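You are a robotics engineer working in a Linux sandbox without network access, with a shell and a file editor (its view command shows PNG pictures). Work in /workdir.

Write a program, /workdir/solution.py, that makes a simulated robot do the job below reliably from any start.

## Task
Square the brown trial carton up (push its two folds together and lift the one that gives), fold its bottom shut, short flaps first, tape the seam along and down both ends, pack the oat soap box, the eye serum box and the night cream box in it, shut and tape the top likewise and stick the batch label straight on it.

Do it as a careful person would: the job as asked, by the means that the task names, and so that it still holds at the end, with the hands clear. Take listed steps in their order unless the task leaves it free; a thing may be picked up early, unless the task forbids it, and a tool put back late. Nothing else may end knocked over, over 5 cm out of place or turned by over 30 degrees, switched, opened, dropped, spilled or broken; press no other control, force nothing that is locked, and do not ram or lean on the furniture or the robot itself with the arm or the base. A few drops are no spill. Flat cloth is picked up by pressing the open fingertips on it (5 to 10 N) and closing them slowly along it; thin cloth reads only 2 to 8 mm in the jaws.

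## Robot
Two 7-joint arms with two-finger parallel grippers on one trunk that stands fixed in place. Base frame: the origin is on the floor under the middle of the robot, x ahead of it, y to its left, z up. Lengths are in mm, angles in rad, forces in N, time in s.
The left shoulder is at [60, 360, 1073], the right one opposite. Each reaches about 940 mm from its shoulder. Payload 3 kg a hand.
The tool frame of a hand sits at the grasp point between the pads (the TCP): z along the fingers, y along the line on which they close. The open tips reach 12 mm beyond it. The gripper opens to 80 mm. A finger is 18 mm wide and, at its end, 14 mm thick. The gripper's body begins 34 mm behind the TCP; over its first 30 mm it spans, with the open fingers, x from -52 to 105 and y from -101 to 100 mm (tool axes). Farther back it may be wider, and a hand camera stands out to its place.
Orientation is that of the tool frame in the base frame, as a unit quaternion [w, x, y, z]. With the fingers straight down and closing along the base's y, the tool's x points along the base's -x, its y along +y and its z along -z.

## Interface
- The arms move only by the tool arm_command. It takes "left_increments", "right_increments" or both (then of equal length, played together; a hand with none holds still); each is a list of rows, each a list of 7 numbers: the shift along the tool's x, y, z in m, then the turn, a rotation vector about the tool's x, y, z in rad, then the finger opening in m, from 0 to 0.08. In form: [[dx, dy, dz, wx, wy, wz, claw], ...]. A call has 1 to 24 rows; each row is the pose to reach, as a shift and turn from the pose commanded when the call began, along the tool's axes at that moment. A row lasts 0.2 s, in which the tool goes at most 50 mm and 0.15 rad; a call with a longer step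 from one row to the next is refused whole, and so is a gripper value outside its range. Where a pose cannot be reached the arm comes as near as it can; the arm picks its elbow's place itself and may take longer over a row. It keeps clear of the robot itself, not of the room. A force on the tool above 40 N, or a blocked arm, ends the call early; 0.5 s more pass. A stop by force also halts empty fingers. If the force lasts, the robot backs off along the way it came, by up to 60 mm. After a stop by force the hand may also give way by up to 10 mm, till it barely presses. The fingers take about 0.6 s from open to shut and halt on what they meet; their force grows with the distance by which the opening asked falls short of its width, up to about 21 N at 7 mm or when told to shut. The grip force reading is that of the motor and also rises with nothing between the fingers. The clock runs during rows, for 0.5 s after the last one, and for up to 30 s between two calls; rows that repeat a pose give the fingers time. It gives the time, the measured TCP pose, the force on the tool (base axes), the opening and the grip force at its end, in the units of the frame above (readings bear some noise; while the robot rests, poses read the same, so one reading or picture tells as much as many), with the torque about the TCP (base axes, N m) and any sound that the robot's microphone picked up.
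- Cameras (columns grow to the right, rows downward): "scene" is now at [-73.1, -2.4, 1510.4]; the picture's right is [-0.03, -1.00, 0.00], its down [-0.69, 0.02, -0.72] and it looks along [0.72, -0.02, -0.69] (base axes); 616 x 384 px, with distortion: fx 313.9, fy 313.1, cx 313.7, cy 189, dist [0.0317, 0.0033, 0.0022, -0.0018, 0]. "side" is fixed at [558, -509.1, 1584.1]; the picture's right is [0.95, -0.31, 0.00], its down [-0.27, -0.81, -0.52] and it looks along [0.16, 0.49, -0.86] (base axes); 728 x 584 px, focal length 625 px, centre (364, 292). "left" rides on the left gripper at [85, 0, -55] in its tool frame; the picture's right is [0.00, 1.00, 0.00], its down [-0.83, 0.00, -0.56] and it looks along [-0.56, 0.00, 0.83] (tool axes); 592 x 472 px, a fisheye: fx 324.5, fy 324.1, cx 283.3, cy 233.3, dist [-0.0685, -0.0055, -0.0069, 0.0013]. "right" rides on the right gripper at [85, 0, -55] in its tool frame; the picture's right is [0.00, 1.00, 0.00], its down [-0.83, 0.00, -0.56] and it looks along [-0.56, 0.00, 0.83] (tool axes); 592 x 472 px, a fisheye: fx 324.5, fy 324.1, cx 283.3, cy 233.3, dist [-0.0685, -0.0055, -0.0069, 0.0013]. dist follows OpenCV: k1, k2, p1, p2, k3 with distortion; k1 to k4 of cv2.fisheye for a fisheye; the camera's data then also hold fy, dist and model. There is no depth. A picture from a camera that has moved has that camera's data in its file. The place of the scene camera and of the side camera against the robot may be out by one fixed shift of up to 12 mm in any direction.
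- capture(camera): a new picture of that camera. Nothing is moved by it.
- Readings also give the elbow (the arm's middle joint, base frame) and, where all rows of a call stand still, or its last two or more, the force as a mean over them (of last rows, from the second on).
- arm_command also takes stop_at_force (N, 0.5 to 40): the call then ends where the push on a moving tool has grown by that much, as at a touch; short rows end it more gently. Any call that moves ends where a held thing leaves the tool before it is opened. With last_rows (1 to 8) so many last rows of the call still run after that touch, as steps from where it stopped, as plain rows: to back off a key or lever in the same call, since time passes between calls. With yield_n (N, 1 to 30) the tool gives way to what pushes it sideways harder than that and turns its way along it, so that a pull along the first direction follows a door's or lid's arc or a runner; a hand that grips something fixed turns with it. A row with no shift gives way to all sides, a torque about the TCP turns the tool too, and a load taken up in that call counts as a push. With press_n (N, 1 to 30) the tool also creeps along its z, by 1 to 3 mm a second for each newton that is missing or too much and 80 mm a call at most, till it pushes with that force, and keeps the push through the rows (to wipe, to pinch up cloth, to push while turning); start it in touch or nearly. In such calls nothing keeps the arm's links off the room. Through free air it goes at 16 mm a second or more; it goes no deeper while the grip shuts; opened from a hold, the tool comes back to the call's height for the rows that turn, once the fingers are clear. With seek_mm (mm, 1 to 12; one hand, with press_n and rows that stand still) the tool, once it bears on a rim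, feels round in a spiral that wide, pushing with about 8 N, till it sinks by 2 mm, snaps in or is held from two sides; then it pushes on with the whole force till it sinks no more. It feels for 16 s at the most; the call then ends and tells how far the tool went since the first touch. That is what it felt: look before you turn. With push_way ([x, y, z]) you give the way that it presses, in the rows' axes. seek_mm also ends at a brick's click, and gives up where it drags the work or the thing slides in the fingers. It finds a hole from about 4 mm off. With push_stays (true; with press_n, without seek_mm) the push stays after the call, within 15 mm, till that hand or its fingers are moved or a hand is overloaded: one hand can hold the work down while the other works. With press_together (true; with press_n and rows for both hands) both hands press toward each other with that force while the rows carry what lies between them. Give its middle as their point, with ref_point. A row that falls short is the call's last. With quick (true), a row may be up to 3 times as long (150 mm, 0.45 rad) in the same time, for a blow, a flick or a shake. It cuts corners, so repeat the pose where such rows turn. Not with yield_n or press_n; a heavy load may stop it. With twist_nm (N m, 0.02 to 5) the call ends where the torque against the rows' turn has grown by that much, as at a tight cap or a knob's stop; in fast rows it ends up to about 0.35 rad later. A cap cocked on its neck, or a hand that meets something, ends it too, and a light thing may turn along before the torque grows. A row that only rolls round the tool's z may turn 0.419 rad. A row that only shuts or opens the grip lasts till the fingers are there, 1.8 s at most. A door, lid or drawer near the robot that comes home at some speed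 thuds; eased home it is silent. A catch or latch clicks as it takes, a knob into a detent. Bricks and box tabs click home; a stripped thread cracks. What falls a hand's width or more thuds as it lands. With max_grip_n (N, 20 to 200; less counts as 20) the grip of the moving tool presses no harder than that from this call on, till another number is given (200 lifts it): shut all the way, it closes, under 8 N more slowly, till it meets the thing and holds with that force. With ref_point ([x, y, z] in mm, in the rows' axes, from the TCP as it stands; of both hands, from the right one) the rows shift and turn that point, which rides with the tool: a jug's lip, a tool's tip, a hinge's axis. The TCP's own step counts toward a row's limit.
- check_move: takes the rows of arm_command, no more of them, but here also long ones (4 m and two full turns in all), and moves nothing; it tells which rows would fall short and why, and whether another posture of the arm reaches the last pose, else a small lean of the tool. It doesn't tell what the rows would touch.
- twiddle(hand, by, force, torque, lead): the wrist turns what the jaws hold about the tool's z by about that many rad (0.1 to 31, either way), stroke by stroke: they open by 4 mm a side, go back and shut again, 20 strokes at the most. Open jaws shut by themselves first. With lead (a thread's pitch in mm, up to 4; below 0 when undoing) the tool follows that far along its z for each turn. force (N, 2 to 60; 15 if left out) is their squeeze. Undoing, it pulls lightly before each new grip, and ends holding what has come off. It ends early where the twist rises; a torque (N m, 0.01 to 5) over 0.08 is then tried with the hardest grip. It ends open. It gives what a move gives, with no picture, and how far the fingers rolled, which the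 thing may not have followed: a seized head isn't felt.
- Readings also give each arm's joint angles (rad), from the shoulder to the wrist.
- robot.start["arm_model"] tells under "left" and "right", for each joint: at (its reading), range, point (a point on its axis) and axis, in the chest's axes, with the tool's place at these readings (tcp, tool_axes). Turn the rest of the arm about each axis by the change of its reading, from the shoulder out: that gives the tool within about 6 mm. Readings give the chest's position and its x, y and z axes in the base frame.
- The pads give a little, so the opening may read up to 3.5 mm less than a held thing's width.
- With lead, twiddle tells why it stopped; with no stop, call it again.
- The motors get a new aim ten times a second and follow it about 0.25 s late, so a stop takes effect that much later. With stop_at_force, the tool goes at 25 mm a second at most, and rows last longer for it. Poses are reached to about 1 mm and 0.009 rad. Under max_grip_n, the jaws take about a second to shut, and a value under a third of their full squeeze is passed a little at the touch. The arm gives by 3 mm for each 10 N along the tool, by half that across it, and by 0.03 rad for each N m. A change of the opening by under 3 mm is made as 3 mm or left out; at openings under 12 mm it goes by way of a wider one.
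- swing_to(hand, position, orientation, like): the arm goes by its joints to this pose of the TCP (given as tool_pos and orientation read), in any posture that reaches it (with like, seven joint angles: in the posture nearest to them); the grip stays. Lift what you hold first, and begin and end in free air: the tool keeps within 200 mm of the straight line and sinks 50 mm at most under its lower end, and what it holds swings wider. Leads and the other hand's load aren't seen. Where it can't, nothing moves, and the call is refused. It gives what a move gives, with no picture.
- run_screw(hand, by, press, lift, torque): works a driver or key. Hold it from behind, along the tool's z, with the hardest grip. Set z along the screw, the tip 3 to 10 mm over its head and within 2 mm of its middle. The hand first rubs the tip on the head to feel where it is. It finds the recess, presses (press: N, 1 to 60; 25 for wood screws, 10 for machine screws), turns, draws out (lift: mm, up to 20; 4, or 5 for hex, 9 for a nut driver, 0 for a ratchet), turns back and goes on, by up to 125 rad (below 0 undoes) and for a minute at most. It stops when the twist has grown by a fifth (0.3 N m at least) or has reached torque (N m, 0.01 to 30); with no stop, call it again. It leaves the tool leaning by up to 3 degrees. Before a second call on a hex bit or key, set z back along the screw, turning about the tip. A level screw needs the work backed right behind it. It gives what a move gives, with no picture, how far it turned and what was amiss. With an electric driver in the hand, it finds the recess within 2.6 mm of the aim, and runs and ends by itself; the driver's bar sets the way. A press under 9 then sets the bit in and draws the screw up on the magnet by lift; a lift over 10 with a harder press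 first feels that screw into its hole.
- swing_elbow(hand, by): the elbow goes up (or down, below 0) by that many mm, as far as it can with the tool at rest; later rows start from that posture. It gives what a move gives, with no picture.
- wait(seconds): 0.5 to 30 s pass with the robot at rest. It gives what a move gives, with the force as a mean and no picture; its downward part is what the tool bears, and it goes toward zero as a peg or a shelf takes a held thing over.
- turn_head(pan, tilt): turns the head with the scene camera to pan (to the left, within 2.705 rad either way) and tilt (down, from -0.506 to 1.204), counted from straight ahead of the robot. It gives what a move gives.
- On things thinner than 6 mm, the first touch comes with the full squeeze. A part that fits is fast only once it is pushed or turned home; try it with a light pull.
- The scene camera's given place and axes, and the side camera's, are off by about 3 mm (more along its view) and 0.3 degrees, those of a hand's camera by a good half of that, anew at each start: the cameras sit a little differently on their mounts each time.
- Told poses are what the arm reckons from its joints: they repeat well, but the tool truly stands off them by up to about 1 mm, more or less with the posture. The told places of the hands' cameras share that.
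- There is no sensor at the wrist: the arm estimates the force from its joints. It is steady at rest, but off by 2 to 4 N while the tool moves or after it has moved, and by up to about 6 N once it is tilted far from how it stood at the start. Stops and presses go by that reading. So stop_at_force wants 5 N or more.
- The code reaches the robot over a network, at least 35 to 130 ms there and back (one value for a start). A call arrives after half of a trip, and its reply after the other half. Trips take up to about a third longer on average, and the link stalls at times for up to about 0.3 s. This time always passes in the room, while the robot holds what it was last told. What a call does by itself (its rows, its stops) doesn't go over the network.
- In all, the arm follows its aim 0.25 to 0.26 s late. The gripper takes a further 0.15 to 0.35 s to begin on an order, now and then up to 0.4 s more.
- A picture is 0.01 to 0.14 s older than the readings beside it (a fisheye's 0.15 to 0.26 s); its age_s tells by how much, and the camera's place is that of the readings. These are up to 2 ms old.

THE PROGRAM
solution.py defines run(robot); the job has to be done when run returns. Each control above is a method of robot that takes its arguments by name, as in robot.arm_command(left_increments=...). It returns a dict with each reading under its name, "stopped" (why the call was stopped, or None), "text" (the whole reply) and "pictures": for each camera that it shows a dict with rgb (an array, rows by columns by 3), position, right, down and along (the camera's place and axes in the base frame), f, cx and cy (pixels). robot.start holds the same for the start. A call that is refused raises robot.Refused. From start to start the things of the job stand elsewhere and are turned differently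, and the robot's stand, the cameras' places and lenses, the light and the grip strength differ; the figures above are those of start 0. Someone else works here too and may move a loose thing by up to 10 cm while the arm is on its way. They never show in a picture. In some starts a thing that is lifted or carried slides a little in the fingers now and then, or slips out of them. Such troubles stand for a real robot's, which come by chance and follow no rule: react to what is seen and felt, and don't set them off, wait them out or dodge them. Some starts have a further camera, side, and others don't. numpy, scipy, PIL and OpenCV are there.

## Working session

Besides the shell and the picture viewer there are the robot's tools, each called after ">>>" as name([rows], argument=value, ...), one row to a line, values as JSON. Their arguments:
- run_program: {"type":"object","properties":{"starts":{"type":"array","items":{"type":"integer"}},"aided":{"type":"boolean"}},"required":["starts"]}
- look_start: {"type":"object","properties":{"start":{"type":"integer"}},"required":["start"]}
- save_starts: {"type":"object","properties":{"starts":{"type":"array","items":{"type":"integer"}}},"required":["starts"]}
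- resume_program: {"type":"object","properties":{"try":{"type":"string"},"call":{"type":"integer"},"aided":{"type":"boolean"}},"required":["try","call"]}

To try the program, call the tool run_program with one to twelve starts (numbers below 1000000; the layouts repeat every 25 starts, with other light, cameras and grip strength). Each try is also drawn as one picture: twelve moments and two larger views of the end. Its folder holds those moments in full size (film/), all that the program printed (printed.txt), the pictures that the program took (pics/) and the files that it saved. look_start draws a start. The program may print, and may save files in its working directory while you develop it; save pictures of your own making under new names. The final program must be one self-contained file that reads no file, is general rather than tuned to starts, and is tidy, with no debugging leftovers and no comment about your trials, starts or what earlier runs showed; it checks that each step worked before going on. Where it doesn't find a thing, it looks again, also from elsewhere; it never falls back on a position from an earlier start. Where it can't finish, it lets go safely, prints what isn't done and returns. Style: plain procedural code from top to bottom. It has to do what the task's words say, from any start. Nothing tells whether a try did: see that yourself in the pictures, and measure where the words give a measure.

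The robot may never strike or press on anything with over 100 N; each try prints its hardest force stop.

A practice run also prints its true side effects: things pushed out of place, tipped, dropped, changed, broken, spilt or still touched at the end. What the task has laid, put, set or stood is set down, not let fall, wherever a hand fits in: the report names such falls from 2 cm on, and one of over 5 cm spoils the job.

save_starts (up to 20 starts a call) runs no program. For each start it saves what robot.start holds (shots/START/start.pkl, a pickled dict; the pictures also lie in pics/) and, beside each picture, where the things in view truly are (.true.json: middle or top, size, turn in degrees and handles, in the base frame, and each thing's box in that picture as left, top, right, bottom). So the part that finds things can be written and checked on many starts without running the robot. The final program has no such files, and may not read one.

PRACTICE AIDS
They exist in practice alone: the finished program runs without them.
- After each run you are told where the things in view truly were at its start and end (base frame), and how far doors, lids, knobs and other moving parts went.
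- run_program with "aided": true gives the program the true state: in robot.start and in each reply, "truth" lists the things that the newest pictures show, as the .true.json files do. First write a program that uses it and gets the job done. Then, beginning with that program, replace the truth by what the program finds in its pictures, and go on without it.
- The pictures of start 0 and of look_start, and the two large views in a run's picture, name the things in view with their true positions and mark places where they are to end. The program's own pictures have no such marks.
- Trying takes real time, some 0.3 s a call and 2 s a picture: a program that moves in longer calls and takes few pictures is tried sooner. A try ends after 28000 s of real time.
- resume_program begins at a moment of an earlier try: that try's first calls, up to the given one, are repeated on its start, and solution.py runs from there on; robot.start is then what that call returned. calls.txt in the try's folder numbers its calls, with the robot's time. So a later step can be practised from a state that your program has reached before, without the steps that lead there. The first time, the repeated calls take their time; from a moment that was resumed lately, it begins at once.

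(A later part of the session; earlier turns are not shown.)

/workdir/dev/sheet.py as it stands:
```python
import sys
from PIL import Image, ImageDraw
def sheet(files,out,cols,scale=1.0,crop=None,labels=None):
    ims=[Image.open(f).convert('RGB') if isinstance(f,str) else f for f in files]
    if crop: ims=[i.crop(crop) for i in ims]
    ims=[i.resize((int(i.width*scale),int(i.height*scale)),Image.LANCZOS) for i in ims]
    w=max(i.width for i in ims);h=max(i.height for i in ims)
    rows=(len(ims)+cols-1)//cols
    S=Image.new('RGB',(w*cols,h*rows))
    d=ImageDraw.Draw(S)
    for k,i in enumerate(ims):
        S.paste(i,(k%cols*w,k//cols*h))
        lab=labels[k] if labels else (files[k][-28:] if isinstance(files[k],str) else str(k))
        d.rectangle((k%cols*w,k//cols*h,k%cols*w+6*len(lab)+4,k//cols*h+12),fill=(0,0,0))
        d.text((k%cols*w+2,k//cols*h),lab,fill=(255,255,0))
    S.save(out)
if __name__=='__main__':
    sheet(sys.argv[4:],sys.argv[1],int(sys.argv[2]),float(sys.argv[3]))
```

```bash
cd /workdir/src; cat c_boxes.py; cat z_run.py; cat overlay.py
```

```text
# ---------------------------------------------------------------- the three boxes

def survey():
    """Finds the table's edges and, roughly, the boxes."""
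    rest(*HANDS)
    S["last"] = S["robot"].turn_head(pan=0.0, tilt=0.8)
    picture = snapshot("scene")
    S["front"], S["edge"] = table_edges(picture)
    need(480 < S["front"] < 680 and S["edge"] < -250, "the table's edges were not found")
    print("   table", S["front"], S["edge"])  #DEV
    for name, (_, size) in BOXES.items():
        near = spot_box(picture, name)
        if near is not None:
            S["boxes"][name] = level(near, TABLE), 0.0, size


def note_box(picture, name, near):
    box = locate_box(picture, name, near)
    if box is not None:
        S["boxes"][name] = box
    print("    box", name, box and (box[0][:2], round(box[1]), box[2][1]), "true", true(name))  #DEV
    return box


def find_box(name):
    """Looks for a box where it was last, then where the head sees it, then all over the table's right part."""
    sweep = [vec(x, S["edge"] + y, TABLE) for y in (120, 300, 480) for x in (660, 820)]
    for near in [S["boxes"].get(name, [None])[0], "head", *sweep]:
        if isinstance(near, str):
            rest("right")
            near = spot_box(snapshot("scene"), name)
        if near is not None and note_box(look_down("right", near, S["clear"]), name, near):
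            return S["boxes"][name]
    raise RuntimeError(f"the {name} was not found")


def other_boxes(name):
    carton = [(*S["carton"], (LENGTH, WIDTH + 100, 178))] if "carton" in S else []
    return [box for other, box in S["boxes"].items() if other != name] + carton


def opening_for(box):
    return min(80.0, box[2][1] + 24)


def clearance(name, pose):
    """The room that the open right hand has at a pose, to the table and to the other boxes."""
    points = hand_points(pose, opening_for(S["boxes"][name]))
    return min(room(points, other_boxes(name)), 2 * (points[:, 2].min() - TABLE))


def grasps(name):
    """Ways to take a box across its width, the handiest first, as (pose, the same pose with the pads upright)."""
    p, yaw, size = S["boxes"][name]
    found = []
    for way, tilt, aside, off in itertools.product(yaw + np.arange(0, 360, 90 if size[0] == size[1] else 180),
                                                   range(-40, 31, 10), range(-18, 19, 6), (0, -0.25, 0.25)):
        at = p + UP * (size[2] - 9 + 0.1 * abs(tilt)) + heading(way) * off * size[0]
        pose = at, turned(heading(way), aside) @ facing(way, tilt)
        if can_take("right", pose) and can_take("right", drawn_back(pose, 110)):
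            spare = clearance(name, pose)
            cost = abs(tilt) / 4 + abs(aside) + 24 * abs(off) + abs(roll_of("right", pose)[0]) / 30
            found += [(cost + 3 * max(0, 12 - spare), pose, (at, facing(way, tilt)))] * int(spare > 2)
    return [(pose, upright) for _, pose, upright in sorted(found, key=lambda entry: entry[0])]


def holds_box(name):
    return abs(gap("right") - S["boxes"][name][2][1] + 1.5) < 4.5


def take_box(name, choose):
    """Picks a box up with the grasp that choose() names. Returns what choose() planned, or None if it failed."""
    box = S["boxes"][name]
    for _ in range(3):
        plan = choose(name)
        if plan is None:
            return None
        travel("right", drawn_back(plan[0], 110), S["clear"], claw=opening_for(box))
        before, box = box, note_box(snapshot("right"), name, box[0])
        if box is None:
            return None
        if np.linalg.norm(box[0] - before[0]) < 15 and abs(wrap(box[1] - before[1], 90)) < 10:
            break
    plan = choose(name)
    if plan is None:
        return None
    travel("right", drawn_back(plan[0], 60), 0, step=20)
    if not feel("right", plan[0][0], 7):
        attempt({"right": [plan[0]]}, claw=box[2][1] - 7)
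        if holds_box(name) and not attempt({"right": [(plan[0][0] + 48 * UP, plan[0][1])]}, step=12):
            if holds_box(name):
                S["held"]["right"] = name, plan[0]
                return plan
    release_box(name)
    return None


def release_box(name):
    S["held"]["right"] = None
    move("right", claw=opening_for(S["boxes"][name]))
    move("right", drawn_back(S["aim"]["right"], 110)[0], step=25)


def parking(name):
    """A grasp for a box and the pose that sets it down in a row along the table's right edge."""
    p, yaw, size = S["boxes"][name]
    body = lattice(-size[0] / 2, size[0] / 2, -size[1] / 2, size[1] / 2, 0, size[2])
    places = [vec(x, S["edge"] + 62, TABLE) for x in np.arange(S["front"] + 65, 930, 10)]
    places = sorted((place for place in places if room(body + place, other_boxes(name)) > 18),
                    key=lambda place: abs(place[0] - S["front"] - PARKED[name]))
    for pose, (at, upright) in grasps(name):
        way = azimuth(upright[:, 0])
        for place in places:
            for turn in (turned(UP, 180 - way), turned(UP, -way)):
                put = place + turn @ (at - p), turn @ upright
                if can_take("right", put) and clearance(name, put) > 8:
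                    return pose, put, place
    return None


def park_box(name):
    """Moves a box to the row along the table's right edge. Tells whether it lies there."""
    plan = take_box(name, parking)
    if plan:
        _, put, place = plan
        print("    park", name, plan[0][0], "lean", plan[0][1][:, 2] * 57, "->", place)  #DEV
        if not attempt({"right": route("right", (put[0] + 15 * UP, put[1]), put[0][2] + 48)}, step=25):
            attempt({"right": [(put[0] - 2 * UP, put[1])]}, step=5, stop_at_force=6)
            S["boxes"][name] = place, 0.0, S["boxes"][name][2]
        release_box(name)
    p, yaw, size = note_box(snapshot("right"), name, S["boxes"][name][0]) or find_box(name)
    return abs(p[1] - S["edge"] - 62) < 15 and abs(wrap(yaw, 90 if size[0] == size[1] else 180)) < 15


def park_boxes():
    """Sets the boxes aside, so that the carton has room."""
    for name in BOXES:
        find_box(name)
    waiting = sorted(BOXES, key=lambda name: S["boxes"][name][0][1])
    for _ in range(12):
        name = waiting.pop(0)
        if not park_box(name):
            waiting.append(name)
        if not waiting:
            return rest("right")
    raise RuntimeError("the boxes could not be set aside")


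# ---------------------------------------------------------------- the job

def begin(robot):
    S.update(robot=robot, last=robot.start, chest=vec(*robot.start["chest position"]), sounds=[], boxes={}, clear=940.0)
    S.update({"camera error": np.zeros(3), "held": dict.fromkeys(HANDS)})
    S["aim"] = {hand: measured(hand) for hand in HANDS}
    S["claw"] = {hand: gap(hand) for hand in HANDS}


def stand_back():
    """Lets go of the carton, puts back what the hands carry and takes them out of the way."""
    for hand in HANDS:
        p, r = S["aim"][hand]
        if not S["held"][hand]:
            attempt({hand: [(p, r)]}, claw=max(S["claw"][hand], 16))
        p = p - 25 * r[:, 2] * (r[2, 2] > -0.5 and not S["held"][hand])
        attempt({hand: [(p, r), (level(p, max(p[2] + 70, 1010)), r)]}, step=15)
    if S["held"]["left"] == "gun":
        lay_gun_down()
    if S["held"]["right"]:
        name, (p, r) = S["held"]["right"]
        travel("right", (p + 40 * UP, r), 975, step=25)
        feel("right", p)
        release_box(name)
    rest(*HANDS)


def persist(step, *values):
    """Does a step; where it fails, the hands stand back and it is begun again, three times in all."""
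    for tries_left in (2, 1, 0):
        try:
            return step(*values)
        except (RuntimeError, S["robot"].Refused) as trouble:
            print("    TROUBLE", step.__name__, trouble)  #DEV
            if not tries_left or STRICT:
                raise
            stand_back()


def steps():
    def flaps(end, hinge):
        return [(f"fold the {end}'s short flaps", fold_short_flaps, hinge),
                (f"fold the {end}'s long flaps", fold_long_flaps, hinge),
                (f"tape the {end}", tape_shut, hinge),
                ("slide the carton clear", slide_shut_carton, hinge)]

    def opened(hinge):
        return [("bring the carton within reach", bring_to_work, hinge), ("spread its long flaps", spread_long_flaps, hinge)]
    return [("find the table", survey), ("set the boxes aside", park_boxes), ("square the carton", square_carton),
            ("turn it bottom up", turn_bottom_up), *opened(BOTTOM_UP), *flaps("bottom", BOTTOM_UP),
            ("turn it upright", turn_upright), *opened(UPRIGHT), *[(f"pack the {name}", pack, name) for name in STOWED],
            *flaps("top", UPRIGHT), ("take the label", take_label), ("stick the label on", stick_label, UPRIGHT + 1.5),
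            ("put the tape gun back", return_gun), ("take the hands clear", rest, *HANDS)]


def run(robot):
    begin(robot)
    go_on(0)


def go_on(first, last=99):
    for k, (what, step, *values) in list(enumerate(steps()))[first:last]:
        mark(f"s{k}"); print(f"STEP {k} {what} @{D['n']} t={S['last']['time_s']:.0f}")  #DEV
        persist(step, *values)
STRICT = True  #DEV


# ================= DEV OVERLAY =================
import pickle, base64, copy, zlib, traceback, time as _time, sys as _sys
np.set_printoptions(precision=1, suppress=True, linewidth=200)
D = {"n": 0, "marks": [], "T": {}, "depth": 0}
class Proxy:
    def __init__(self, robot): self._r = robot; self.start = robot.start; self.Refused = robot.Refused
    def __getattr__(self, name):
        f = getattr(self._r, name)
        def call(**k):
            r = f(**k)
            D["n"] += 1
            if name == "capture":
                T = r.get("truth") or []
                if isinstance(T, dict): T = T["things"]
                D["new"] = {t["name"].replace("brown trial carton", "").strip() or "C": t for t in T}
                D["T"].update(D["new"])
                D.setdefault("truths", []).append((D["n"], k["camera"], D["new"]))
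            else:
                open("joints.txt", "a").write(f"{D['n']} {name} " + " | ".join(f"{np.array(r[h + '_tool_pos'])} {np.round(np.degrees(r[h + '_joint angles'])).astype(int)} {np.round(r[h + '_elbow']).astype(int)}" for h in HANDS) + "\n")
                for l in r["text"].split("\n"):
                    if l.startswith("heard") and "rip" not in l: print("   **", D["n"], l[:100])
                if r.get("stopped") and "changed by as much" not in r["stopped"]: print("   !!", D["n"], r["stopped"][:150])
                if "out of reach" in r["text"]: print("   !!", D["n"], [l[:200] for l in r["text"].split("\n") if "out of reach" in l])
            return r
        return call
def mark(name):
    D["marks"].append((name, D["n"], zlib.compress(pickle.dumps({k: v for k, v in S.items() if k not in ("robot", "last")}))))
def traced(name):
    f = globals()[name]
    def g(*a, **k):
        mark(name); print("  " * D["depth"] + f"> {name} @{D['n']} t={S['last']['time_s']:.0f}")
        D["depth"] += 1
        try: return f(*a, **k)
        finally: D["depth"] -= 1
    globals()[name] = g
def show(tag="", hands=HANDS):
    for h in ([hands] if isinstance(hands, str) else hands):
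        p, R = measured(h)
        print(f"    [{tag}] @{D['n']} {h[0]} {p} e{p - S['aim'][h][0]} F{force(h)} g{gap(h)}")
def roller():
    m, yaw = S["carton"]; A = turned(UP, yaw)
    f = lambda pose: (pose[0] + pose[1] @ ROLLER - level(m, 0)) @ A
    print(f"    roller @{D['n']} {f(measured('left'))} aim {f(S['aim']['left'])} F {force('left') @ A} g{gap('left')} R {force('right') @ A} {S['sounds']}")
def peek(tag="", *cams):
    if not PEEK: return
    for cam in cams or (("side",) if D.get("side") else ("scene",)):
        if cam != "side" or D.get("side"): S["robot"].capture(camera=cam)
    said(tag)
def said(tag=""):
    d = D.get("new", {})
    short = lambda n: "".join(w[0] for w in n.split()[:2])
    text = " ".join(f"{short(n)}={t['now']:.0f}" for n, t in sorted(d.items()) if "now" in t)
    for a, b in (("left wall", "right wall"),):
        if a in d and b in d:
            p, q = np.array(d[a]["centre"]), np.array(d[b]["centre"]); text += f" | mid {(p + q) / 2} az {azimuth(p - q):.1f}"
    text += "".join(f" | {n} {t.get('centre', t.get('top'))} y{t['yaw']:.0f} t{t.get('tilt')}" for n, t in d.items() if n in ("C", "inside"))
    if d: print(f"    T {tag} @{D['n']}", text)
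def true(name):
    t = D.get("new", {}).get(name)
    return t and (t.get("centre"), t.get("yaw"), t.get("tilt"))
for _n in TRACE: 
    if _n in globals(): traced(_n)
_run = run
def run(robot):
    t0 = _time.time()
    out = _sys.stdout; _sys.stdout = open("log.txt", "w", buffering=1)
    robot = Proxy(robot)
    D["side"] = "side" in robot.start.get("pictures", {})
    try:
        if SAVED:
            D["n"], D["side"], blob = pickle.loads(base64.b64decode(SAVED))
            S.update(pickle.loads(zlib.decompress(blob))); S.update(robot=robot, last=robot.start)
            if "left_tool_pos" not in S["last"]: pause(0.5)
        elif CODE: begin(robot)
        if CODE: exec(CODE, globals())
        else: _run(robot)
    except Exception:
        print("DEV EXC", D["n"], "".join(traceback.format_exc().splitlines(True)[-7:]))
    finally:
        mark("end")
        pickle.dump((D["side"], D["marks"], D.get("truths")), open("state.pkl", "wb"))
        print(f"END @{D['n']} t={S['last'].get('time_s')} real={_time.time() - t0:.0f}")
        _sys.stdout.close(); _sys.stdout = out
        print("".join(l[:200] for l in open("log.txt").readlines()[-2:]))
```

```bash
cd /workdir/src; cat d_erect.py
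```

```text
# ---------------------------------------------------------------- squaring the carton

def find_flat(near=None):
    """Looks for the flat carton with the left hand: where it is expected, where the head sees it, elsewhere."""
    for near in [near, "head", *[vec(700, y, TABLE) for y in (250, 50)]]:
        if isinstance(near, str):
            rest("left")
            near = (locate_flat(snapshot("scene")) or [None])[0]
        flat = None if near is None else locate_flat(look_down("left", near + vec(-40, 60, 0), 1060))
        if flat:
            print("    flat", flat); said()  #DEV
            return flat
    raise RuntimeError("the flat carton was not found")


def fetch_carton():
    """Drags the flat carton to where both hands reach its folds."""
    goal = vec(max(700, S["front"] + 134), max(S["edge"] + 338, -120), TABLE)
    middle, yaw = find_flat()
    for _ in range(5):
        if abs(middle[0] - goal[0]) < 8 and abs(middle[1] - goal[1]) < 14 and abs(yaw - 90) < 4:
            S["flat"] = middle, yaw
            return
        spot = middle + 83 * heading(yaw)
        travel("left", (level(spot, TABLE + 110), facing(yaw + 90, 8)), 900, claw=80)
        if feel("left", level(spot, TABLE + 17)) and measured("left")[0][2] < TABLE + 35:
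            follow({"left": [S["aim"]["left"]] * 4}, press_n=8)
            end = level(goal + 83 * Y + 0.04 * (goal - middle), S["aim"]["left"][0][2]), facing(180, 8)
            move("left", *end, step=max(6, np.linalg.norm(goal - middle) / 22), press_n=8)
            middle = goal
        shift("left", 60 * UP, step=20)
        middle, yaw = find_flat(middle)
    raise RuntimeError("the flat carton could not be drawn into place")


def squeeze(by, newtons, step):
    """Moves the right hand while it pushes to the left."""
    p, r = S["aim"]["right"]
    follow({"right": [(p + by, r)] * (1 if np.any(by) else 8)}, step=step, press_n=newtons,
           push_way=[float(v) for v in r.T @ Y])


def on_right_wall(corner, angle):
    """The pose in which the right fingertips bear the right wall at an angle; corner is the foot of the left wall."""
    r = facing(-90, max(0.0, angle - 90) / 2)
    tip = vec(0, -WIDTH * cos(angle), WIDTH * sin(angle)) - 14 * (UP if angle < 90 else vec(0, -cos(angle), sin(angle)))
    return corner - LENGTH * Y + tip - r @ vec(-9, 0, TIP), r


def on_left_fold(corner, angle):
    """The pose in which the left fingertips back the left fold and the hand leans clear of the rising wall."""
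    tilt = np.clip(angle - 38, 0, 25)
    r, high = facing(90, tilt), 18 * sin(tilt) + 1.5
    return corner + vec(0, -high * cos(angle) / sin(angle), high) - r @ vec(-9, 0, TIP), r


def pop_open():
    """Pushes the two folds together and lifts the right one, which gives."""
    middle, yaw = S["flat"]
    outside = [(level(middle + side * (FLAT / 2 + 24) * Y, TABLE + 40), facing(side * 90)) for side in (1, -1)]
    travel_both([(p + 60 * UP, r) for p, r in outside], 900, claw=44)
    both([outside], step=15)
    for hand, (p, _) in zip(HANDS, outside):
        need(feel(hand, level(p, TABLE + 5), 5) and measured(hand)[0][2] < TABLE + 17, "no room beside the carton")
    show("table")  #DEV
    (left, r), (right, s) = S["aim"]["left"], S["aim"]["right"]
    both([((left + vec(0, -21, 0.5), r), (right + vec(0, 15, 2.5), s))], step=4)
    show("in")  #DEV
    for newtons in (14, 28):
        squeeze(0 * UP, newtons, 2)
    show("pressed"); peek()  #DEV
    need(abs(measured("left")[0][1] - measured("right")[0][1] - FLAT - 18) < 12, "the folds are not between the hands")
    for by, newtons, step in (((0, 0, 26), 28, 2), ((0, 4, 26), 28, 2), ((0, 8, 21), 12, 3), ((0, 8, 21), 12, 3)):
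        squeeze(vec(*by), newtons, step)
        show("lift"); peek()  #DEV
    need(measured("left")[0][1] - measured("right")[0][1] < FLAT - 4, "the carton did not open")
    corner = vec(middle[0], measured("left")[0][1] - 11, TABLE)
    both([(on_left_fold(corner, angle), on_right_wall(corner, angle)) for angle in range(44, 67, 4)], step=8)
    pause(4)
    show("held"); peek()  #DEV
    follow({"right": [on_right_wall(corner, angle) for angle in range(60, 15, -5)]}, step=12)
    show("let"); peek()  #DEV
    shift("right", -15 * Y)
    shift("left", vec(0, 25, 10), step=10)
    S["tube"] = corner, 90.0, 25.0
    print("    corner", corner); peek()  #DEV


def bend_square():
    """Holds the carton by its lowest flap and bends the walls past upright, so that they spring back square."""
    corner, yaw, angle = S["tube"]
    edge = corner - X * (WALL / 2 + FLAP) - Y * 110
    r = facing(180, 56)
    hold = by_tip(edge + vec(14, 0, 22), r)[0]
    travel("left", (hold + vec(-50, 0, 30), r), 920, claw=0)
    follow({"left": [(hold - 25 * X, r), (hold, r)]}, step=10)
    need(feel("left", hold - 22 * UP), "the lowest flap was not met")
    shift("left", -9 * UP, step=3)
    show("flap", "left"); peek()  #DEV
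    follow({"right": [on_right_wall(corner, a) for a in np.arange(angle - 5, 126, 5)]}, step=8)
    show("125"); peek()  #DEV
    idle = force("right")
    for most in range(128, 146, 2):
        follow({"right": [on_right_wall(corner, most)]}, step=4)
        show(f"{most}", "right")  #DEV
        if np.linalg.norm(force("right") - idle) > 7:
            break
    peek()  #DEV
    pause(10)
    follow({"right": [on_right_wall(corner, a) for a in np.arange(most, 74, -5)]}, step=15)
    S["tube"] = corner, yaw, 90.0
    peek("let")  #DEV
    follow({"left": [(hold, r), (hold + vec(-50, 0, 10), r)]}, step=10)
    shift("right", vec(0, -30, 80))
    peek("free")  #DEV


def tube_shows():
    """Looks into the opened carton from in front, and notes its place and the angle of its end walls."""
    corner, yaw, angle = S["tube"]
    middle = corner - (LENGTH + WIDTH * cos(angle)) / 2 * heading(yaw)
    rest("left")
    for eye in (level(middle - 330 * X, 1050), level(middle - 340 * X, 1120)):
        found = fit_carton(look_from("right", eye, 180, 22), lying_tube, (*middle[:2], yaw, angle))
        if found is not None:
            middle, yaw, angle = vec(*found[:2], TABLE), *found[2:]
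            S["tube"] = middle + (LENGTH + WIDTH * cos(angle) + 2) / 2 * heading(yaw), yaw, angle
            S["carton"] = middle, yaw
            return True
    return False


def square_carton():
    if not ("tube" in S and tube_shows() and S["tube"][2] > 15):
        fetch_carton()
        pop_open()
    bend_square()
    need(tube_shows() and abs(S["tube"][2] - 90) < 6, "the carton does not stay square")


# ---------------------------------------------------------------- turning and placing the carton

def clasping(pinch, yaw, roll, half):
    """The poses in which the open fingertips of the two hands are on the end walls."""
    axis = heading(yaw)
    down = turned(axis, roll) @ -UP
    slant = 14 * min(1.0, 1.42 * cos(roll))
    return [by_tip(pinch + side * axis * (half + 9 * sin(slant)),
                   axes(down * sin(slant) - side * axis * cos(slant), -down)) for side in (1, -1)]


def span():
    """Half the distance between the fingertips of the two hands."""
    left, right = [p + TIP * r[:, 2] for p, r in map(measured, HANDS)]
    return np.linalg.norm(left - right) / 2


def tumble(middle, yaw, offset, roll, goal):
    """Takes the carton by its end walls and gives it a quarter turn, its top going away from the robot.

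    middle and goal are the middle of its walls before and after; the hands take it at an offset from there.
    """
    pinch, end = middle + turned(UP, yaw - 90) @ offset, goal + turned(Y, 90) @ offset
    travel_both(clasping(pinch + 50 * UP, yaw, roll, 150), 1060, claw=50)
    both([clasping(pinch, yaw, roll, 135)], step=15)
    both([clasping(pinch, yaw, roll, 109.5)], step=5)
    half = span() - 9 * abs(S["aim"]["left"][1][:, 2] @ turned(heading(yaw), roll) @ UP)
    show(f"clasp {half:.1f}")  #DEV
    need(111 < half < 116, "the carton is not between the hands")
    half -= 3.6
    both([clasping(pinch + 20 * UP, yaw, roll, half)], step=8)
    both([clasping(pinch + (end - pinch) * t + UP * (20 + 55 * sin(180 * t)), yaw + (90 - yaw) * t, roll + 90 * t, half)
          for t in np.linspace(0.1, 1, 10)], step=12, turn=0.08)
    show("turned"); peek()  #DEV
    both([clasping(end, 90, roll + 90, half)], step=5)
    show("down")  #DEV
    both([clasping(end, 90, roll + 90, 135)], step=8)
    both([clasping(end + 60 * UP, 90, roll + 90, 150), clasping(level(end, 1060), 90, 0, 200)])


def carton_shows(corners, *more):
    """Looks down on the carton with the right hand, and notes its place if it has the shape of corners()."""
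    middle, yaw = S["carton"]
    for eye in (level(middle, 1300), level(middle - 60 * Y, 1330)):
        found = fit_carton(look_from("right", eye), lambda x, y, yaw: corners(x, y, yaw, *more), (*middle[:2], yaw))
        if found is not None:
            S["carton"] = vec(*found[:2], TABLE), found[2]
            return True
    return False


def find_carton(hinge, long=0.0, short=0.0):
    need(carton_shows(standing_carton, hinge, long, short), "the carton does not stand as it should")


def quarter_turn(before, after, height, offset, roll, goal):
    """Turns the carton from the shape before to the shape after.

    The hands set it down more exactly than the camera sees it, so the difference corrects later pictures.
    """
    for _ in range(3):
        try:
            tumble(level(S["carton"][0], height), S["carton"][1], offset, roll, goal)
            S["carton"] = level(goal, TABLE), 90.0
        except RuntimeError:
            stand_back()
        rest("left")
        if carton_shows(*after):
            error = S["carton"][0] - level(goal, TABLE)
            if np.linalg.norm(error) < 7:
                S["camera error"] = S["camera error"] + error / 2 @ S["aim"]["right"][1]
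                S["carton"] = S["carton"][0] - error / 2, S["carton"][1]
            return
        need(carton_shows(*before), "the carton has fallen out of the hands")
    raise RuntimeError("the carton could not be turned")


def turn_bottom_up():
    goal = vec(705, S["carton"][0][1], BOTTOM_UP - 52)
    quarter_turn((lying_tube, 90), (standing_carton, BOTTOM_UP), TABLE + 78.5, vec(-20, 0, 40), -35, goal)


def turn_upright():
    place = open_place(360, 360)
    quarter_turn((standing_carton, BOTTOM_UP, 90, 90), (lying_carton,), BOTTOM_UP - 51.5, vec(-40, 0, 10), -35,
                 level(place, TABLE + 78.5))
    quarter_turn((lying_carton,), (standing_carton, UPRIGHT), TABLE + 78.5, vec(-25, 0, 40), -65,
                 level(place, UPRIGHT - 51.5))


def work_place():
    return vec(np.clip(S["front"] + 100, 655, 697), 55, TABLE)


def open_place(least=380, most=520):
    """Where the carton has room for a hand at each end, between the parked boxes and the label feeder."""
    return vec(705, S["edge"] + np.clip(-S["edge"], least + 15, most + 15), TABLE)


def slide_by_flap(goal, yaw, top):
    """Takes the carton by its upright near flap and slides it to a place and azimuth."""
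    def on_flap(middle, way, z):
        return level(middle + heading(way + 90) * WIDTH / 2, z), facing(way + 180)
    middle, way = S["carton"]
    travel("right", on_flap(middle, way, top + 30), top + 80, claw=44)
    need(not feel("right", on_flap(middle, way, top - 7)[0]), "the flap was not where it seemed")
    move("right", claw=0)
    show("flap", "right")  #DEV
    need(gap("right") > 0.7, "the flap was missed")
    follow({"right": [on_flap(middle + (goal - middle) * t, way + (yaw - way) * t, top - 6.5)
                      for t in np.linspace(0.1, 1, 10)]}, step=10, turn=0.06)
    move("right", claw=44)
    shift("right", 50 * UP, step=20)
    S["carton"] = goal, yaw


# ---------------------------------------------------------------- the flaps

def bring_to_work(hinge):
    """Slides the open carton to where both hands reach all its flaps, with the seam slantwise."""
    for _ in range(4):
        find_carton(hinge)
        middle, yaw = S["carton"]
        if np.linalg.norm(middle - work_place()) < 9 and abs(yaw - 36) < 3:
            return
        slide_by_flap(work_place(), 36.0, hinge + FLAP)
    raise RuntimeError("the carton could not be slid into place")


def facing_tips(turn, out, z, carton=None):
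    """Poses with the two hands' fingertips opposite each other, out from the carton's middle.

    With turn 0 they are on the line of the seam, with turn 90 across it. The wrists lean apart where the hands
    are close, and together where the far one would be out of reach.
    """
    middle, yaw = carton or S["carton"]
    tilt = np.interp(out, (46, 58, 87, 132, 152), (12, 10, 3, -4, -12))
    return [by_tip(level(middle + heading(way) * out, z), facing(way, tilt)) for way in (yaw + turn, yaw + turn + 180)]


def slide_shut_carton(hinge):
    """Takes the shut carton between the fingers of both hands and slides it to the open, with the seam along y."""
    find_carton(hinge, 90, 90)
    (middle, way), goal, yaw, top = S["carton"], open_place(), 90.0, hinge + 1
    rest(*HANDS, posture=ELBOW_OUT)
    travel_both(facing_tips(0, END + 24, top + 40), top + 100, claw=70)
    both([facing_tips(0, END + 24, top - 26)], step=12)
    both([facing_tips(0, END + 7, top - 26)], step=5)
    show("vice"); peek()  #DEV
    both([facing_tips(0, END + 7, top - 26, (middle + (goal - middle) * t, way + (yaw - way) * t))
          for t in np.linspace(0.1, 1, 10)], step=10, turn=0.06)
    S["carton"] = goal, yaw
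    show("slid"); peek()  #DEV
    both([facing_tips(0, END + 24, top - 26), facing_tips(0, END + 24, top + 70)], step=15)
    rest(*HANDS)
    find_carton(hinge, 90, 90)
    need(np.linalg.norm(S["carton"][0] - goal) < 20 and abs(S["carton"][1] - yaw) < 5, "the carton did not slide along")


def spread_long_flaps(hinge):
    rest(*HANDS, posture=ELBOW_OUT)
    travel_both(facing_tips(90, 100, hinge + 110), hinge + 140, claw=0)
    both([facing_tips(90, 58, hinge + 100), facing_tips(90, 58, hinge + 55)], step=15)
    both([facing_tips(90, 66 + 55 * sin(bend), hinge + 2 + 55 * cos(bend)) for bend in range(0, 81, 10)], step=10)
    pause(2)
    both([facing_tips(90, 110, hinge + 110)])
    peek("spread")  #DEV
    rest(*HANDS)
    find_carton(hinge, SPREAD)


def fold_short_flaps(hinge):
    """Bends the short flaps far into the carton, so that they spring back level."""
    low = hinge - 4
    rest(*HANDS, posture=ELBOW_OUT)
    travel_both(facing_tips(0, 132, hinge + 100), hinge + 140, claw=0)
    both([facing_tips(0, 130, low + 50)], step=15)
    both([facing_tips(0, 121 - 50 * sin(bend), low + 2 + 50 * cos(bend)) for bend in range(0, 91, 10)], step=10)
    both([facing_tips(0, out, low - deep) for out, deep in ((64, 15), (68, 32), (89, 32))], step=8)
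    pause(4)
    show("deep"); peek()  #DEV
    both([facing_tips(0, 64, low - 25), facing_tips(0, 64, low + 40), facing_tips(0, 70, hinge + 100)], step=15)
    peek("shorts")  #DEV


def fold_long_flaps(hinge):
    both([facing_tips(45, 130, hinge + 100), facing_tips(90, 150, hinge + 90)])
    both([facing_tips(90, 152, hinge + 32)], step=15)
    both([facing_tips(90, 100, hinge + 45), facing_tips(90, 58, hinge + 42)], step=10)
    both([facing_tips(90, 48, hinge + 25), facing_tips(90, 46, hinge + 1)], step=8)
    pause(3)
    show("long"); peek()  #DEV
    both([facing_tips(90, 50, hinge + 70), facing_tips(90, 100, hinge + 130)])
    peek("longs")  #DEV
    rest(*HANDS)
```

```bash
cd /workdir/src; cat e_tape.py f_pack.py g_label.py; cat trace.txt; cat ../lg; cat mk.py off.py
```

```text
# ---------------------------------------------------------------- the tape gun

def find_left(what, locate, near):
    """Looks for the gun or the label with the left hand: where it is expected, where the head sees it, elsewhere."""
    for near in [near, "head", *[vec(x, S["edge"] + y, TABLE) for y in (1020, 880) for x in (720, 620)]]:
        if isinstance(near, str):
            rest("left")
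            near = (locate(snapshot("scene")) or [None])[0]
        found = None if near is None else locate(look_down("left", near, 980))
        if found:
            return found
    raise RuntimeError(f"the {what} was not found")


def find_label():
    S["label"] = find_left("batch label", locate_label, S.get("label", [None])[0])
    p, yaw = S["label"]
    S["feeder"] = level(p + 14 * heading(yaw), TABLE), yaw, (144, 118, FEEDER_TOP - TABLE)
    return p, yaw


def find_gun():
    S["gun"] = find_left("tape gun", locate_gun, S.get("gun", [None])[0])
    return S["gun"]


def on_handle(gun, z):
    return level(gun[0], z), facing(gun[1] + 180)


def holds_gun():
    return 17 < gap("left") < 27


def drag_gun(goal):
    """Nips the top of the gun's handle, with the hand above the feeder, and draws the gun over the table."""
    travel("left", on_handle(S["gun"], TABLE + 90), 930, claw=38)
    if not feel("left", on_handle(S["gun"], TABLE + 48)[0]):
        move("left", claw=0)
        show("nip", "left")  #DEV
        if holds_gun() and not attempt({"left": [on_handle(goal, TABLE + 48)]}, step=6, turn=0.04):
            S["gun"] = goal
    move("left", claw=38)
    shift("left", 50 * UP, step=20)


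def free_place(gun):
    """The nearest place of the gun in which the hand gets down round its handle, clear of the feeder."""
    for _, back, out in sorted((np.hypot(back, out), back, out) for back in range(0, 71, 10) for out in range(0, 111, 10)):
        place = gun[0] - back * heading(gun[1]) + out * heading(gun[1] + 90), gun[1]
        if (room(hand_points(on_handle(place, TABLE + TIP), 40), [S["feeder"]]) > 14
                and in_reach("left", on_handle((place[0] + 15 * unit(place[0] - shoulder("left")), place[1]), TABLE + TIP))):
            return place
    raise RuntimeError("there is no room for the hand round the tape gun's handle")


def gun_ready():
    """The way from above the table to where the gun waits, upright and clear of the carton."""
    return [(vec(650, 430, 1100), facing(190)), (vec(620, 340, 1150), axes(-Y, UP + 0.5 * X))]


def take_gun():
    """Takes the gun deep in the left hand, with the palm on its handle."""
    find_label()
    for _ in range(6):
        gun = find_gun()
        S.setdefault("gun home", gun)
        grasp = on_handle(gun, TABLE + TIP)
        if room(hand_points(grasp, 40), [S["feeder"]]) < 6 or not in_reach("left", grasp):
            drag_gun(free_place(gun))
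            continue
        travel("left", on_handle(gun, TABLE + 90), 930, claw=40)
        feel("left", grasp[0] - 1.5 * UP)
        show("deep", "left")  #DEV
        if measured("left")[0][2] < grasp[0][2] + 4.5:
            move("left", claw=0)
            if holds_gun() and not attempt({"left": [on_handle(gun, TABLE + 40)]}, step=6) and holds_gun():
                show("gun up", "left")  #DEV
                S["held"]["left"] = "gun"
                return follow({"left": [on_handle(gun, 900), *gun_ready()]}, turn=0.1)
        move("left", claw=40)
        move("left", *on_handle(gun, TABLE + 100), step=20)
    raise RuntimeError("the tape gun could not be picked up")


def lay_gun_down():
    follow({"left": [*gun_ready()[::-1], on_handle(S["gun"], 900), on_handle(S["gun"], TABLE + 100)]}, turn=0.1)
    follow({"left": [on_handle(S["gun"], TABLE + 35)]}, step=12)
    attempt({"left": [on_handle(S["gun"], TABLE + TIP + 1)]}, step=4)
    move("left", claw=40)
    S["held"]["left"] = None
    shift("left", 90 * UP, step=20)


def return_gun():
    """Draws the gun back to where it lay at first."""
    home = S["gun home"]
    for _ in range(4):
        p, yaw = find_gun()
        if np.linalg.norm(p - home[0]) < 20 and abs(wrap(yaw - home[1])) < 8:
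            return
        drag_gun((home[0] + 6 * heading(home[1] + 90), home[1]))
    raise RuntimeError("the tape gun is not back in its place")


# ---------------------------------------------------------------- taping

def on_carton(along, across, z):
    """A point given along and across the seam, from the carton's middle."""
    middle, yaw = S["carton"]
    return level(middle + along * heading(yaw) + across * heading(yaw + 90), z)


def rolling(along, z, lean, across=0.0):
    """The pose that has the axle of the gun's roller over the seam and the gun leaning ahead by an angle."""
    ahead = heading(S["carton"][1])
    r = axes(np.cross(ahead, UP), ahead * sin(lean) + UP * cos(lean))
    return on_carton(along, across, z) - r @ ROLLER, r @ turned(UP, -SAG * sin(lean))


def astride(z):
    """The pose that has the open right fingertips on both long flaps, at the near end of the seam."""
    return by_tip(on_carton(-78, 0, z), facing(S["carton"][1] + 180, 8))


def at_the_side(z):
    """The pose that has the right fingertips near the hinge of the right flap, with the hand clear of the gun."""
    return by_tip(on_carton(0, -57, z), facing(S["carton"][1] - 100, 45))


def roll(*stops, step=5):
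    """Takes the roller through stops, each (along, z, lean). Returns how often the tape was heard to unwind."""
    S["sounds"] = []
    follow({"left": [rolling(*stop) for stop in stops]}, step=step, turn=0.1)
    roller()  #DEV
    need(15 < gap("left") < 36, "the tape gun left the hand")
    return S["sounds"].count("rip")


def set_roller(stops):
    """Presses the roller on harder, stop by stop, till the tape takes. Returns that stop's number."""
    for k, stop in enumerate(stops):
        if roll(stop, step=4):
            return k
    raise RuntimeError("the tape does not take")


def roll_to_far_end(top, low, leg):
    """Rolls on at the height low, then down the far wall, where the blade cuts. Tells whether the tape took there."""
    roll((END - 8, low, 48), step=7)
    roll((END + 20, low, 50), (END + 20, top - 10, 52), (END + 1, top - 15, 55))
    stuck = roll((END + 1, top - leg, 55), step=4) > 0
    peek()  #DEV
    roll((END + 2, top - leg, 35), step=4)
    roll((END + 30, top - leg + 10, 35), (END + 30, top + 60, 35), step=12)
    return stuck


def tack_flaps(top):
    """Holds the long flaps down and tapes the far half of the seam, so that they stay shut by themselves.

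    Returns the height at which the roller presses on the seam.
    """
    travel("right", astride(top + 90), top + 150, claw=70)
    follow({"right": [astride(top + 60), astride(top - 7)]}, step=8)
    show("hold", "right"); peek()  #DEV
    follow({"left": [rolling(40, top + 110, 45, 120), rolling(25, top + 50, 45)]}, turn=0.1)
    roll((25, top + 18, 45), step=10)
    low = top + 6 - 3 * set_roller([(25 + 2 * k, top + 8 - 3 * k, 45) for k in range(6)])
    roll_to_far_end(top, low, 45)
    follow({"right": [astride(top + 50)]}, step=15)
    peek("tacked")  #DEV
    return low


def tape_seam(top, low):
    """Runs one strip up the near wall, along the seam and down the far wall. Tells whether it took all the way."""
    travel("right", at_the_side(top + 50), top + 70, claw=0)
    follow({"right": [at_the_side(top - 1)]}, step=8)
    show("side", "right"); peek()  #DEV
    roll((0, top + 60, 10), (-END - 35, top + 50, 0), step=40)
    roll((-END - 25, top - 48, 0), step=15)
    near = -END + 4 * set_roller([(-END - 4 + 4 * k, top - 48, 0) for k in range(5)])
    stuck = roll((near, top - 10, 0), step=4) > 0
    roll((near - 6, top + 2, 5), (near - 6, top + 17, 15), (-END + 16, top + 16, 25))
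    stuck &= roll((-END + 16, low, 30), (0, low, 42)) > 1
    peek()  #DEV
    stuck &= roll_to_far_end(top, low, 52)
    follow({"right": [at_the_side(top + 50)]}, step=15)
    return stuck


def tape_shut(hinge):
    top = hinge + 1.5
    take_gun()
    find_carton(hinge, FOLDED, 90)
    low = tack_flaps(top)
    need(tape_seam(top, low) or tape_seam(top, low), "the tape does not take all the way")
    lay_gun_down()
    rest(*HANDS)


# ---------------------------------------------------------------- packing

def stowing(name):
    """A grasp with which the hand can follow a box down into the carton, or None."""
    p, yaw, size = S["boxes"][name]
    _, out, reach, tilt, _ = STOWED[name]
    for way in sorted(wrap(yaw + np.arange(0, 360, 90 if size[0] == size[1] else 180)), key=abs):
        pose = p + UP * (size[2] + 1) - heading(way) * (out - reach), facing(way, tilt)
        if can_take("right", pose) and can_take("right", drawn_back(pose, 110)) and clearance(name, pose) > 2:
            return (pose,)
    return None


def stow(name):
    """Carries the box in the right hand into the carton and sets it down."""
    side, _, reach, tilt, floor = STOWED[name]
    size = S["boxes"][name][2]
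    p, r = on_carton(0, side * reach, floor + size[2] + 1), facing(S["carton"][1] + side * 90, tilt)
    travel("right", (level(p, 975), r), 975, step=30)
    move("right", p + 30 * UP, step=14)
    show("over", "right")  #DEV
    feel("right", p)
    show("set", "right")  #DEV
    need(measured("right")[0][2] < p[2] + 14, f"the {name} does not go down into the carton")
    move("right", claw=size[1] + 16)
    S["held"]["right"] = None
    del S["boxes"][name]
    move("right", level(p, 975), step=20)


def pack(name):
    for _ in range(4):
        find_carton(UPRIGHT, SPREAD)
        if take_box(name, stowing):
            return stow(name)
        find_box(name)
        if stowing(name) is None:
            park_box(name)
    raise RuntimeError(f"the {name} could not be picked up")


# ---------------------------------------------------------------- the label

def pointing(p, way, pitch):
    """The pose that has the fingers one above the other, pointing toward an azimuth and down by pitch."""
    return p, axes(heading(way) * cos(pitch) - UP * sin(pitch), heading(way - 90))


def take_label():
    """Pinches the label's free end and peels it off the feeder."""
    p, yaw = find_label()
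    p, yaw = locate_label(look_from("left", level(p, 1050))) or (p, yaw)

    def at(back, up):
        return pointing(p - (53 + back) * heading(yaw) + up * UP, yaw, 35)
    travel("left", at(40, 60), 930, claw=24)
    follow({"left": [at(25, 10)]}, step=15)
    follow({"left": [at(10, 6), at(0, 1)]}, step=4)
    show("label", "left"); peek("", "left")  #DEV
    move("left", *at(0, 7), claw=0)
    show("shut", "left")  #DEV
    follow({"left": [at(2, 14), at(6, 24), at(11, 48), at(16, 78)]}, step=4)
    follow({"left": [at(16, 150)]}, step=12)
    show("up", "left"); peek(); print(true("batch label"))  #DEV


def dab(along, across, top, tilt=0.0):
    """Presses the right fingertips on the top of the carton."""
    p, r = by_tip(on_carton(along, across, top + 9 * sin(tilt)), facing(S["carton"][1] + 180, tilt))
    move("right", p + 12 * UP, r, step=20)
    feel("right", p - 8 * UP, 7)
    show("dab", "right")  #DEV


def stick_label(top):
    """Rolls the label down on the far long flap, from its hanging end on, and presses it on."""
    def at(lift, up=0.0):
        return pointing(on_carton(-33 + 76 * cos(lift), LABEL_OUT, top + 24 + 76 * sin(lift) + up), S["carton"][1] + 180, 45)
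    travel("left", at(53, 30), 975, step=25, turn=0.08)
    pause(1.5)
    peek(); print(true("batch label"))  #DEV
    follow({"left": [at(lift) for lift in range(53, -1, -4)] + [at(0)]}, step=4)
    show("laid", "left"); peek(); print(true("batch label"))  #DEV
    travel("right", by_tip(on_carton(-75, LABEL_OUT, top + 40), facing(S["carton"][1] + 180, 25)), 930, claw=36)
    dab(-38, LABEL_OUT, top, 25)
    peek(); print(true("batch label"))  #DEV
    move("left", claw=12)
    follow({"left": [drawn_back(S["aim"]["left"], 35)]}, step=4)
    show("off", "left"); peek(); print(true("batch label"))  #DEV
    follow({"left": [drawn_back(S["aim"]["left"], 100)]})
    rest("left")
    peek(); print(true("batch label"))  #DEV
    for along in (0, 22, 46):
        shift("right", 20 * UP)
        dab(along, LABEL_OUT, top)
    shift("right", 60 * UP)
    peek(); print(true("batch label"))  #DEV
fetch_carton pop_open bend_square tumble slide_by_flap take_gun tack_flaps tape_seam lay_gun_down take_box stow
#!/bin/bash
d=$(ls -d /workdir/runs/${1:-[0-9]}* | tail -1); sed 's/| C \[[^|]*//; s/ [blfr]t=-\?[01]\b//g' $d/log.txt
#!/usr/bin/env python3
"""mk.py final | mk.py dev [CODE] [RUN MARK[#k]] ; env PEEK=0 turns dev pictures off"""
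import sys, glob, pickle, base64, re, os, py_compile
parts = sorted(glob.glob('/workdir/src/[a-z]_*.py'))
text = "".join(open(p).read() for p in parts)
if sys.argv[1] == 'final':
    text = "".join(l for l in text.splitlines(True) if not l.rstrip().endswith('#DEV'))
else:
    code = sys.argv[2] if len(sys.argv) > 2 else ""
    saved = None
    if len(sys.argv) > 3:
        folder = glob.glob(f'/workdir/runs/{sys.argv[3]}*')[0]
        side, marks, _ = pickle.load(open(glob.glob(folder + '/**/state.pkl', recursive=True)[0], 'rb'))
        name, _, k = sys.argv[4].partition('#')
        m = [m for m in marks if m[0] == name][int(k or 0)]
        saved = base64.b64encode(pickle.dumps((m[1], side, m[2]))).decode()
        print("resume", os.path.basename(folder), "call", m[1])
    trace = open('/workdir/src/trace.txt').read().split()
    text += f"\nSAVED = {saved!r}\nCODE = {code!r}\nTRACE = {trace!r}\nPEEK = {os.environ.get('PEEK', '1') == '1'}\n" + open('/workdir/src/overlay.py').read()
open('/workdir/solution.py', 'w').write(text)
py_compile.compile('/workdir/solution.py', doraise=True)
import json,glob,pickle,sys,time
for f in sorted(glob.glob('/workdir/src/[a-z]_*.py')): exec(''.join(l for l in open(f) if not l.rstrip().endswith('#DEV')))
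sys.path.insert(0,'/workdir/dev')
from PIL import Image, ImageDraw
from sheet import sheet
from tools_truth import truth
np.set_printoptions(precision=1, suppress=True, linewidth=200)
S['chest']=vec(0,0,1073)
def load(path):
    path=path.replace('.png','')
    p=json.load(open(path+'.json'))
    for k in ('position','right','down','along','dist'):
        if k in p: p[k]=np.array(p[k],float)
    p['rgb']=np.array(Image.open(path+'.png').convert('RGB'))
    return with_grey(p)
def pics(run,cam=''):
    return [x for x in sorted(glob.glob(f'/workdir/runs/{run}*/pics/*{cam}.png'),key=lambda x:int(x.split('/')[-1].split('_')[0])) if '/000_' not in x]
def drawn(picture,view,masks=(),k=1):
    rgb=colours_at(picture,view['points'])[0].copy(); rgb[~view['seen']]//=2
    rgb=cv2.resize(rgb,None,fx=k,fy=k)
    for m,c in zip(masks,((0,255,0),(255,0,255),(0,255,255))):
        cv2.drawContours(rgb,cv2.findContours((cv2.resize(m.astype(np.float32),None,fx=k,fy=k)>0.5).astype(np.uint8),cv2.RETR_LIST,cv2.CHAIN_APPROX_NONE)[0],-1,c,1)
    return Image.fromarray(rgb)
def tile(ims,cols,out='/tmp/a.png'):
    w,h=max(i.width for i in ims),max(i.height for i in ims)
    im=Image.new('RGB',(w*cols,h*((len(ims)+cols-1)//cols)))
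    for i,a in enumerate(ims): im.paste(a,(w*(i%cols),h*(i//cols)))
    im.save(out)
```

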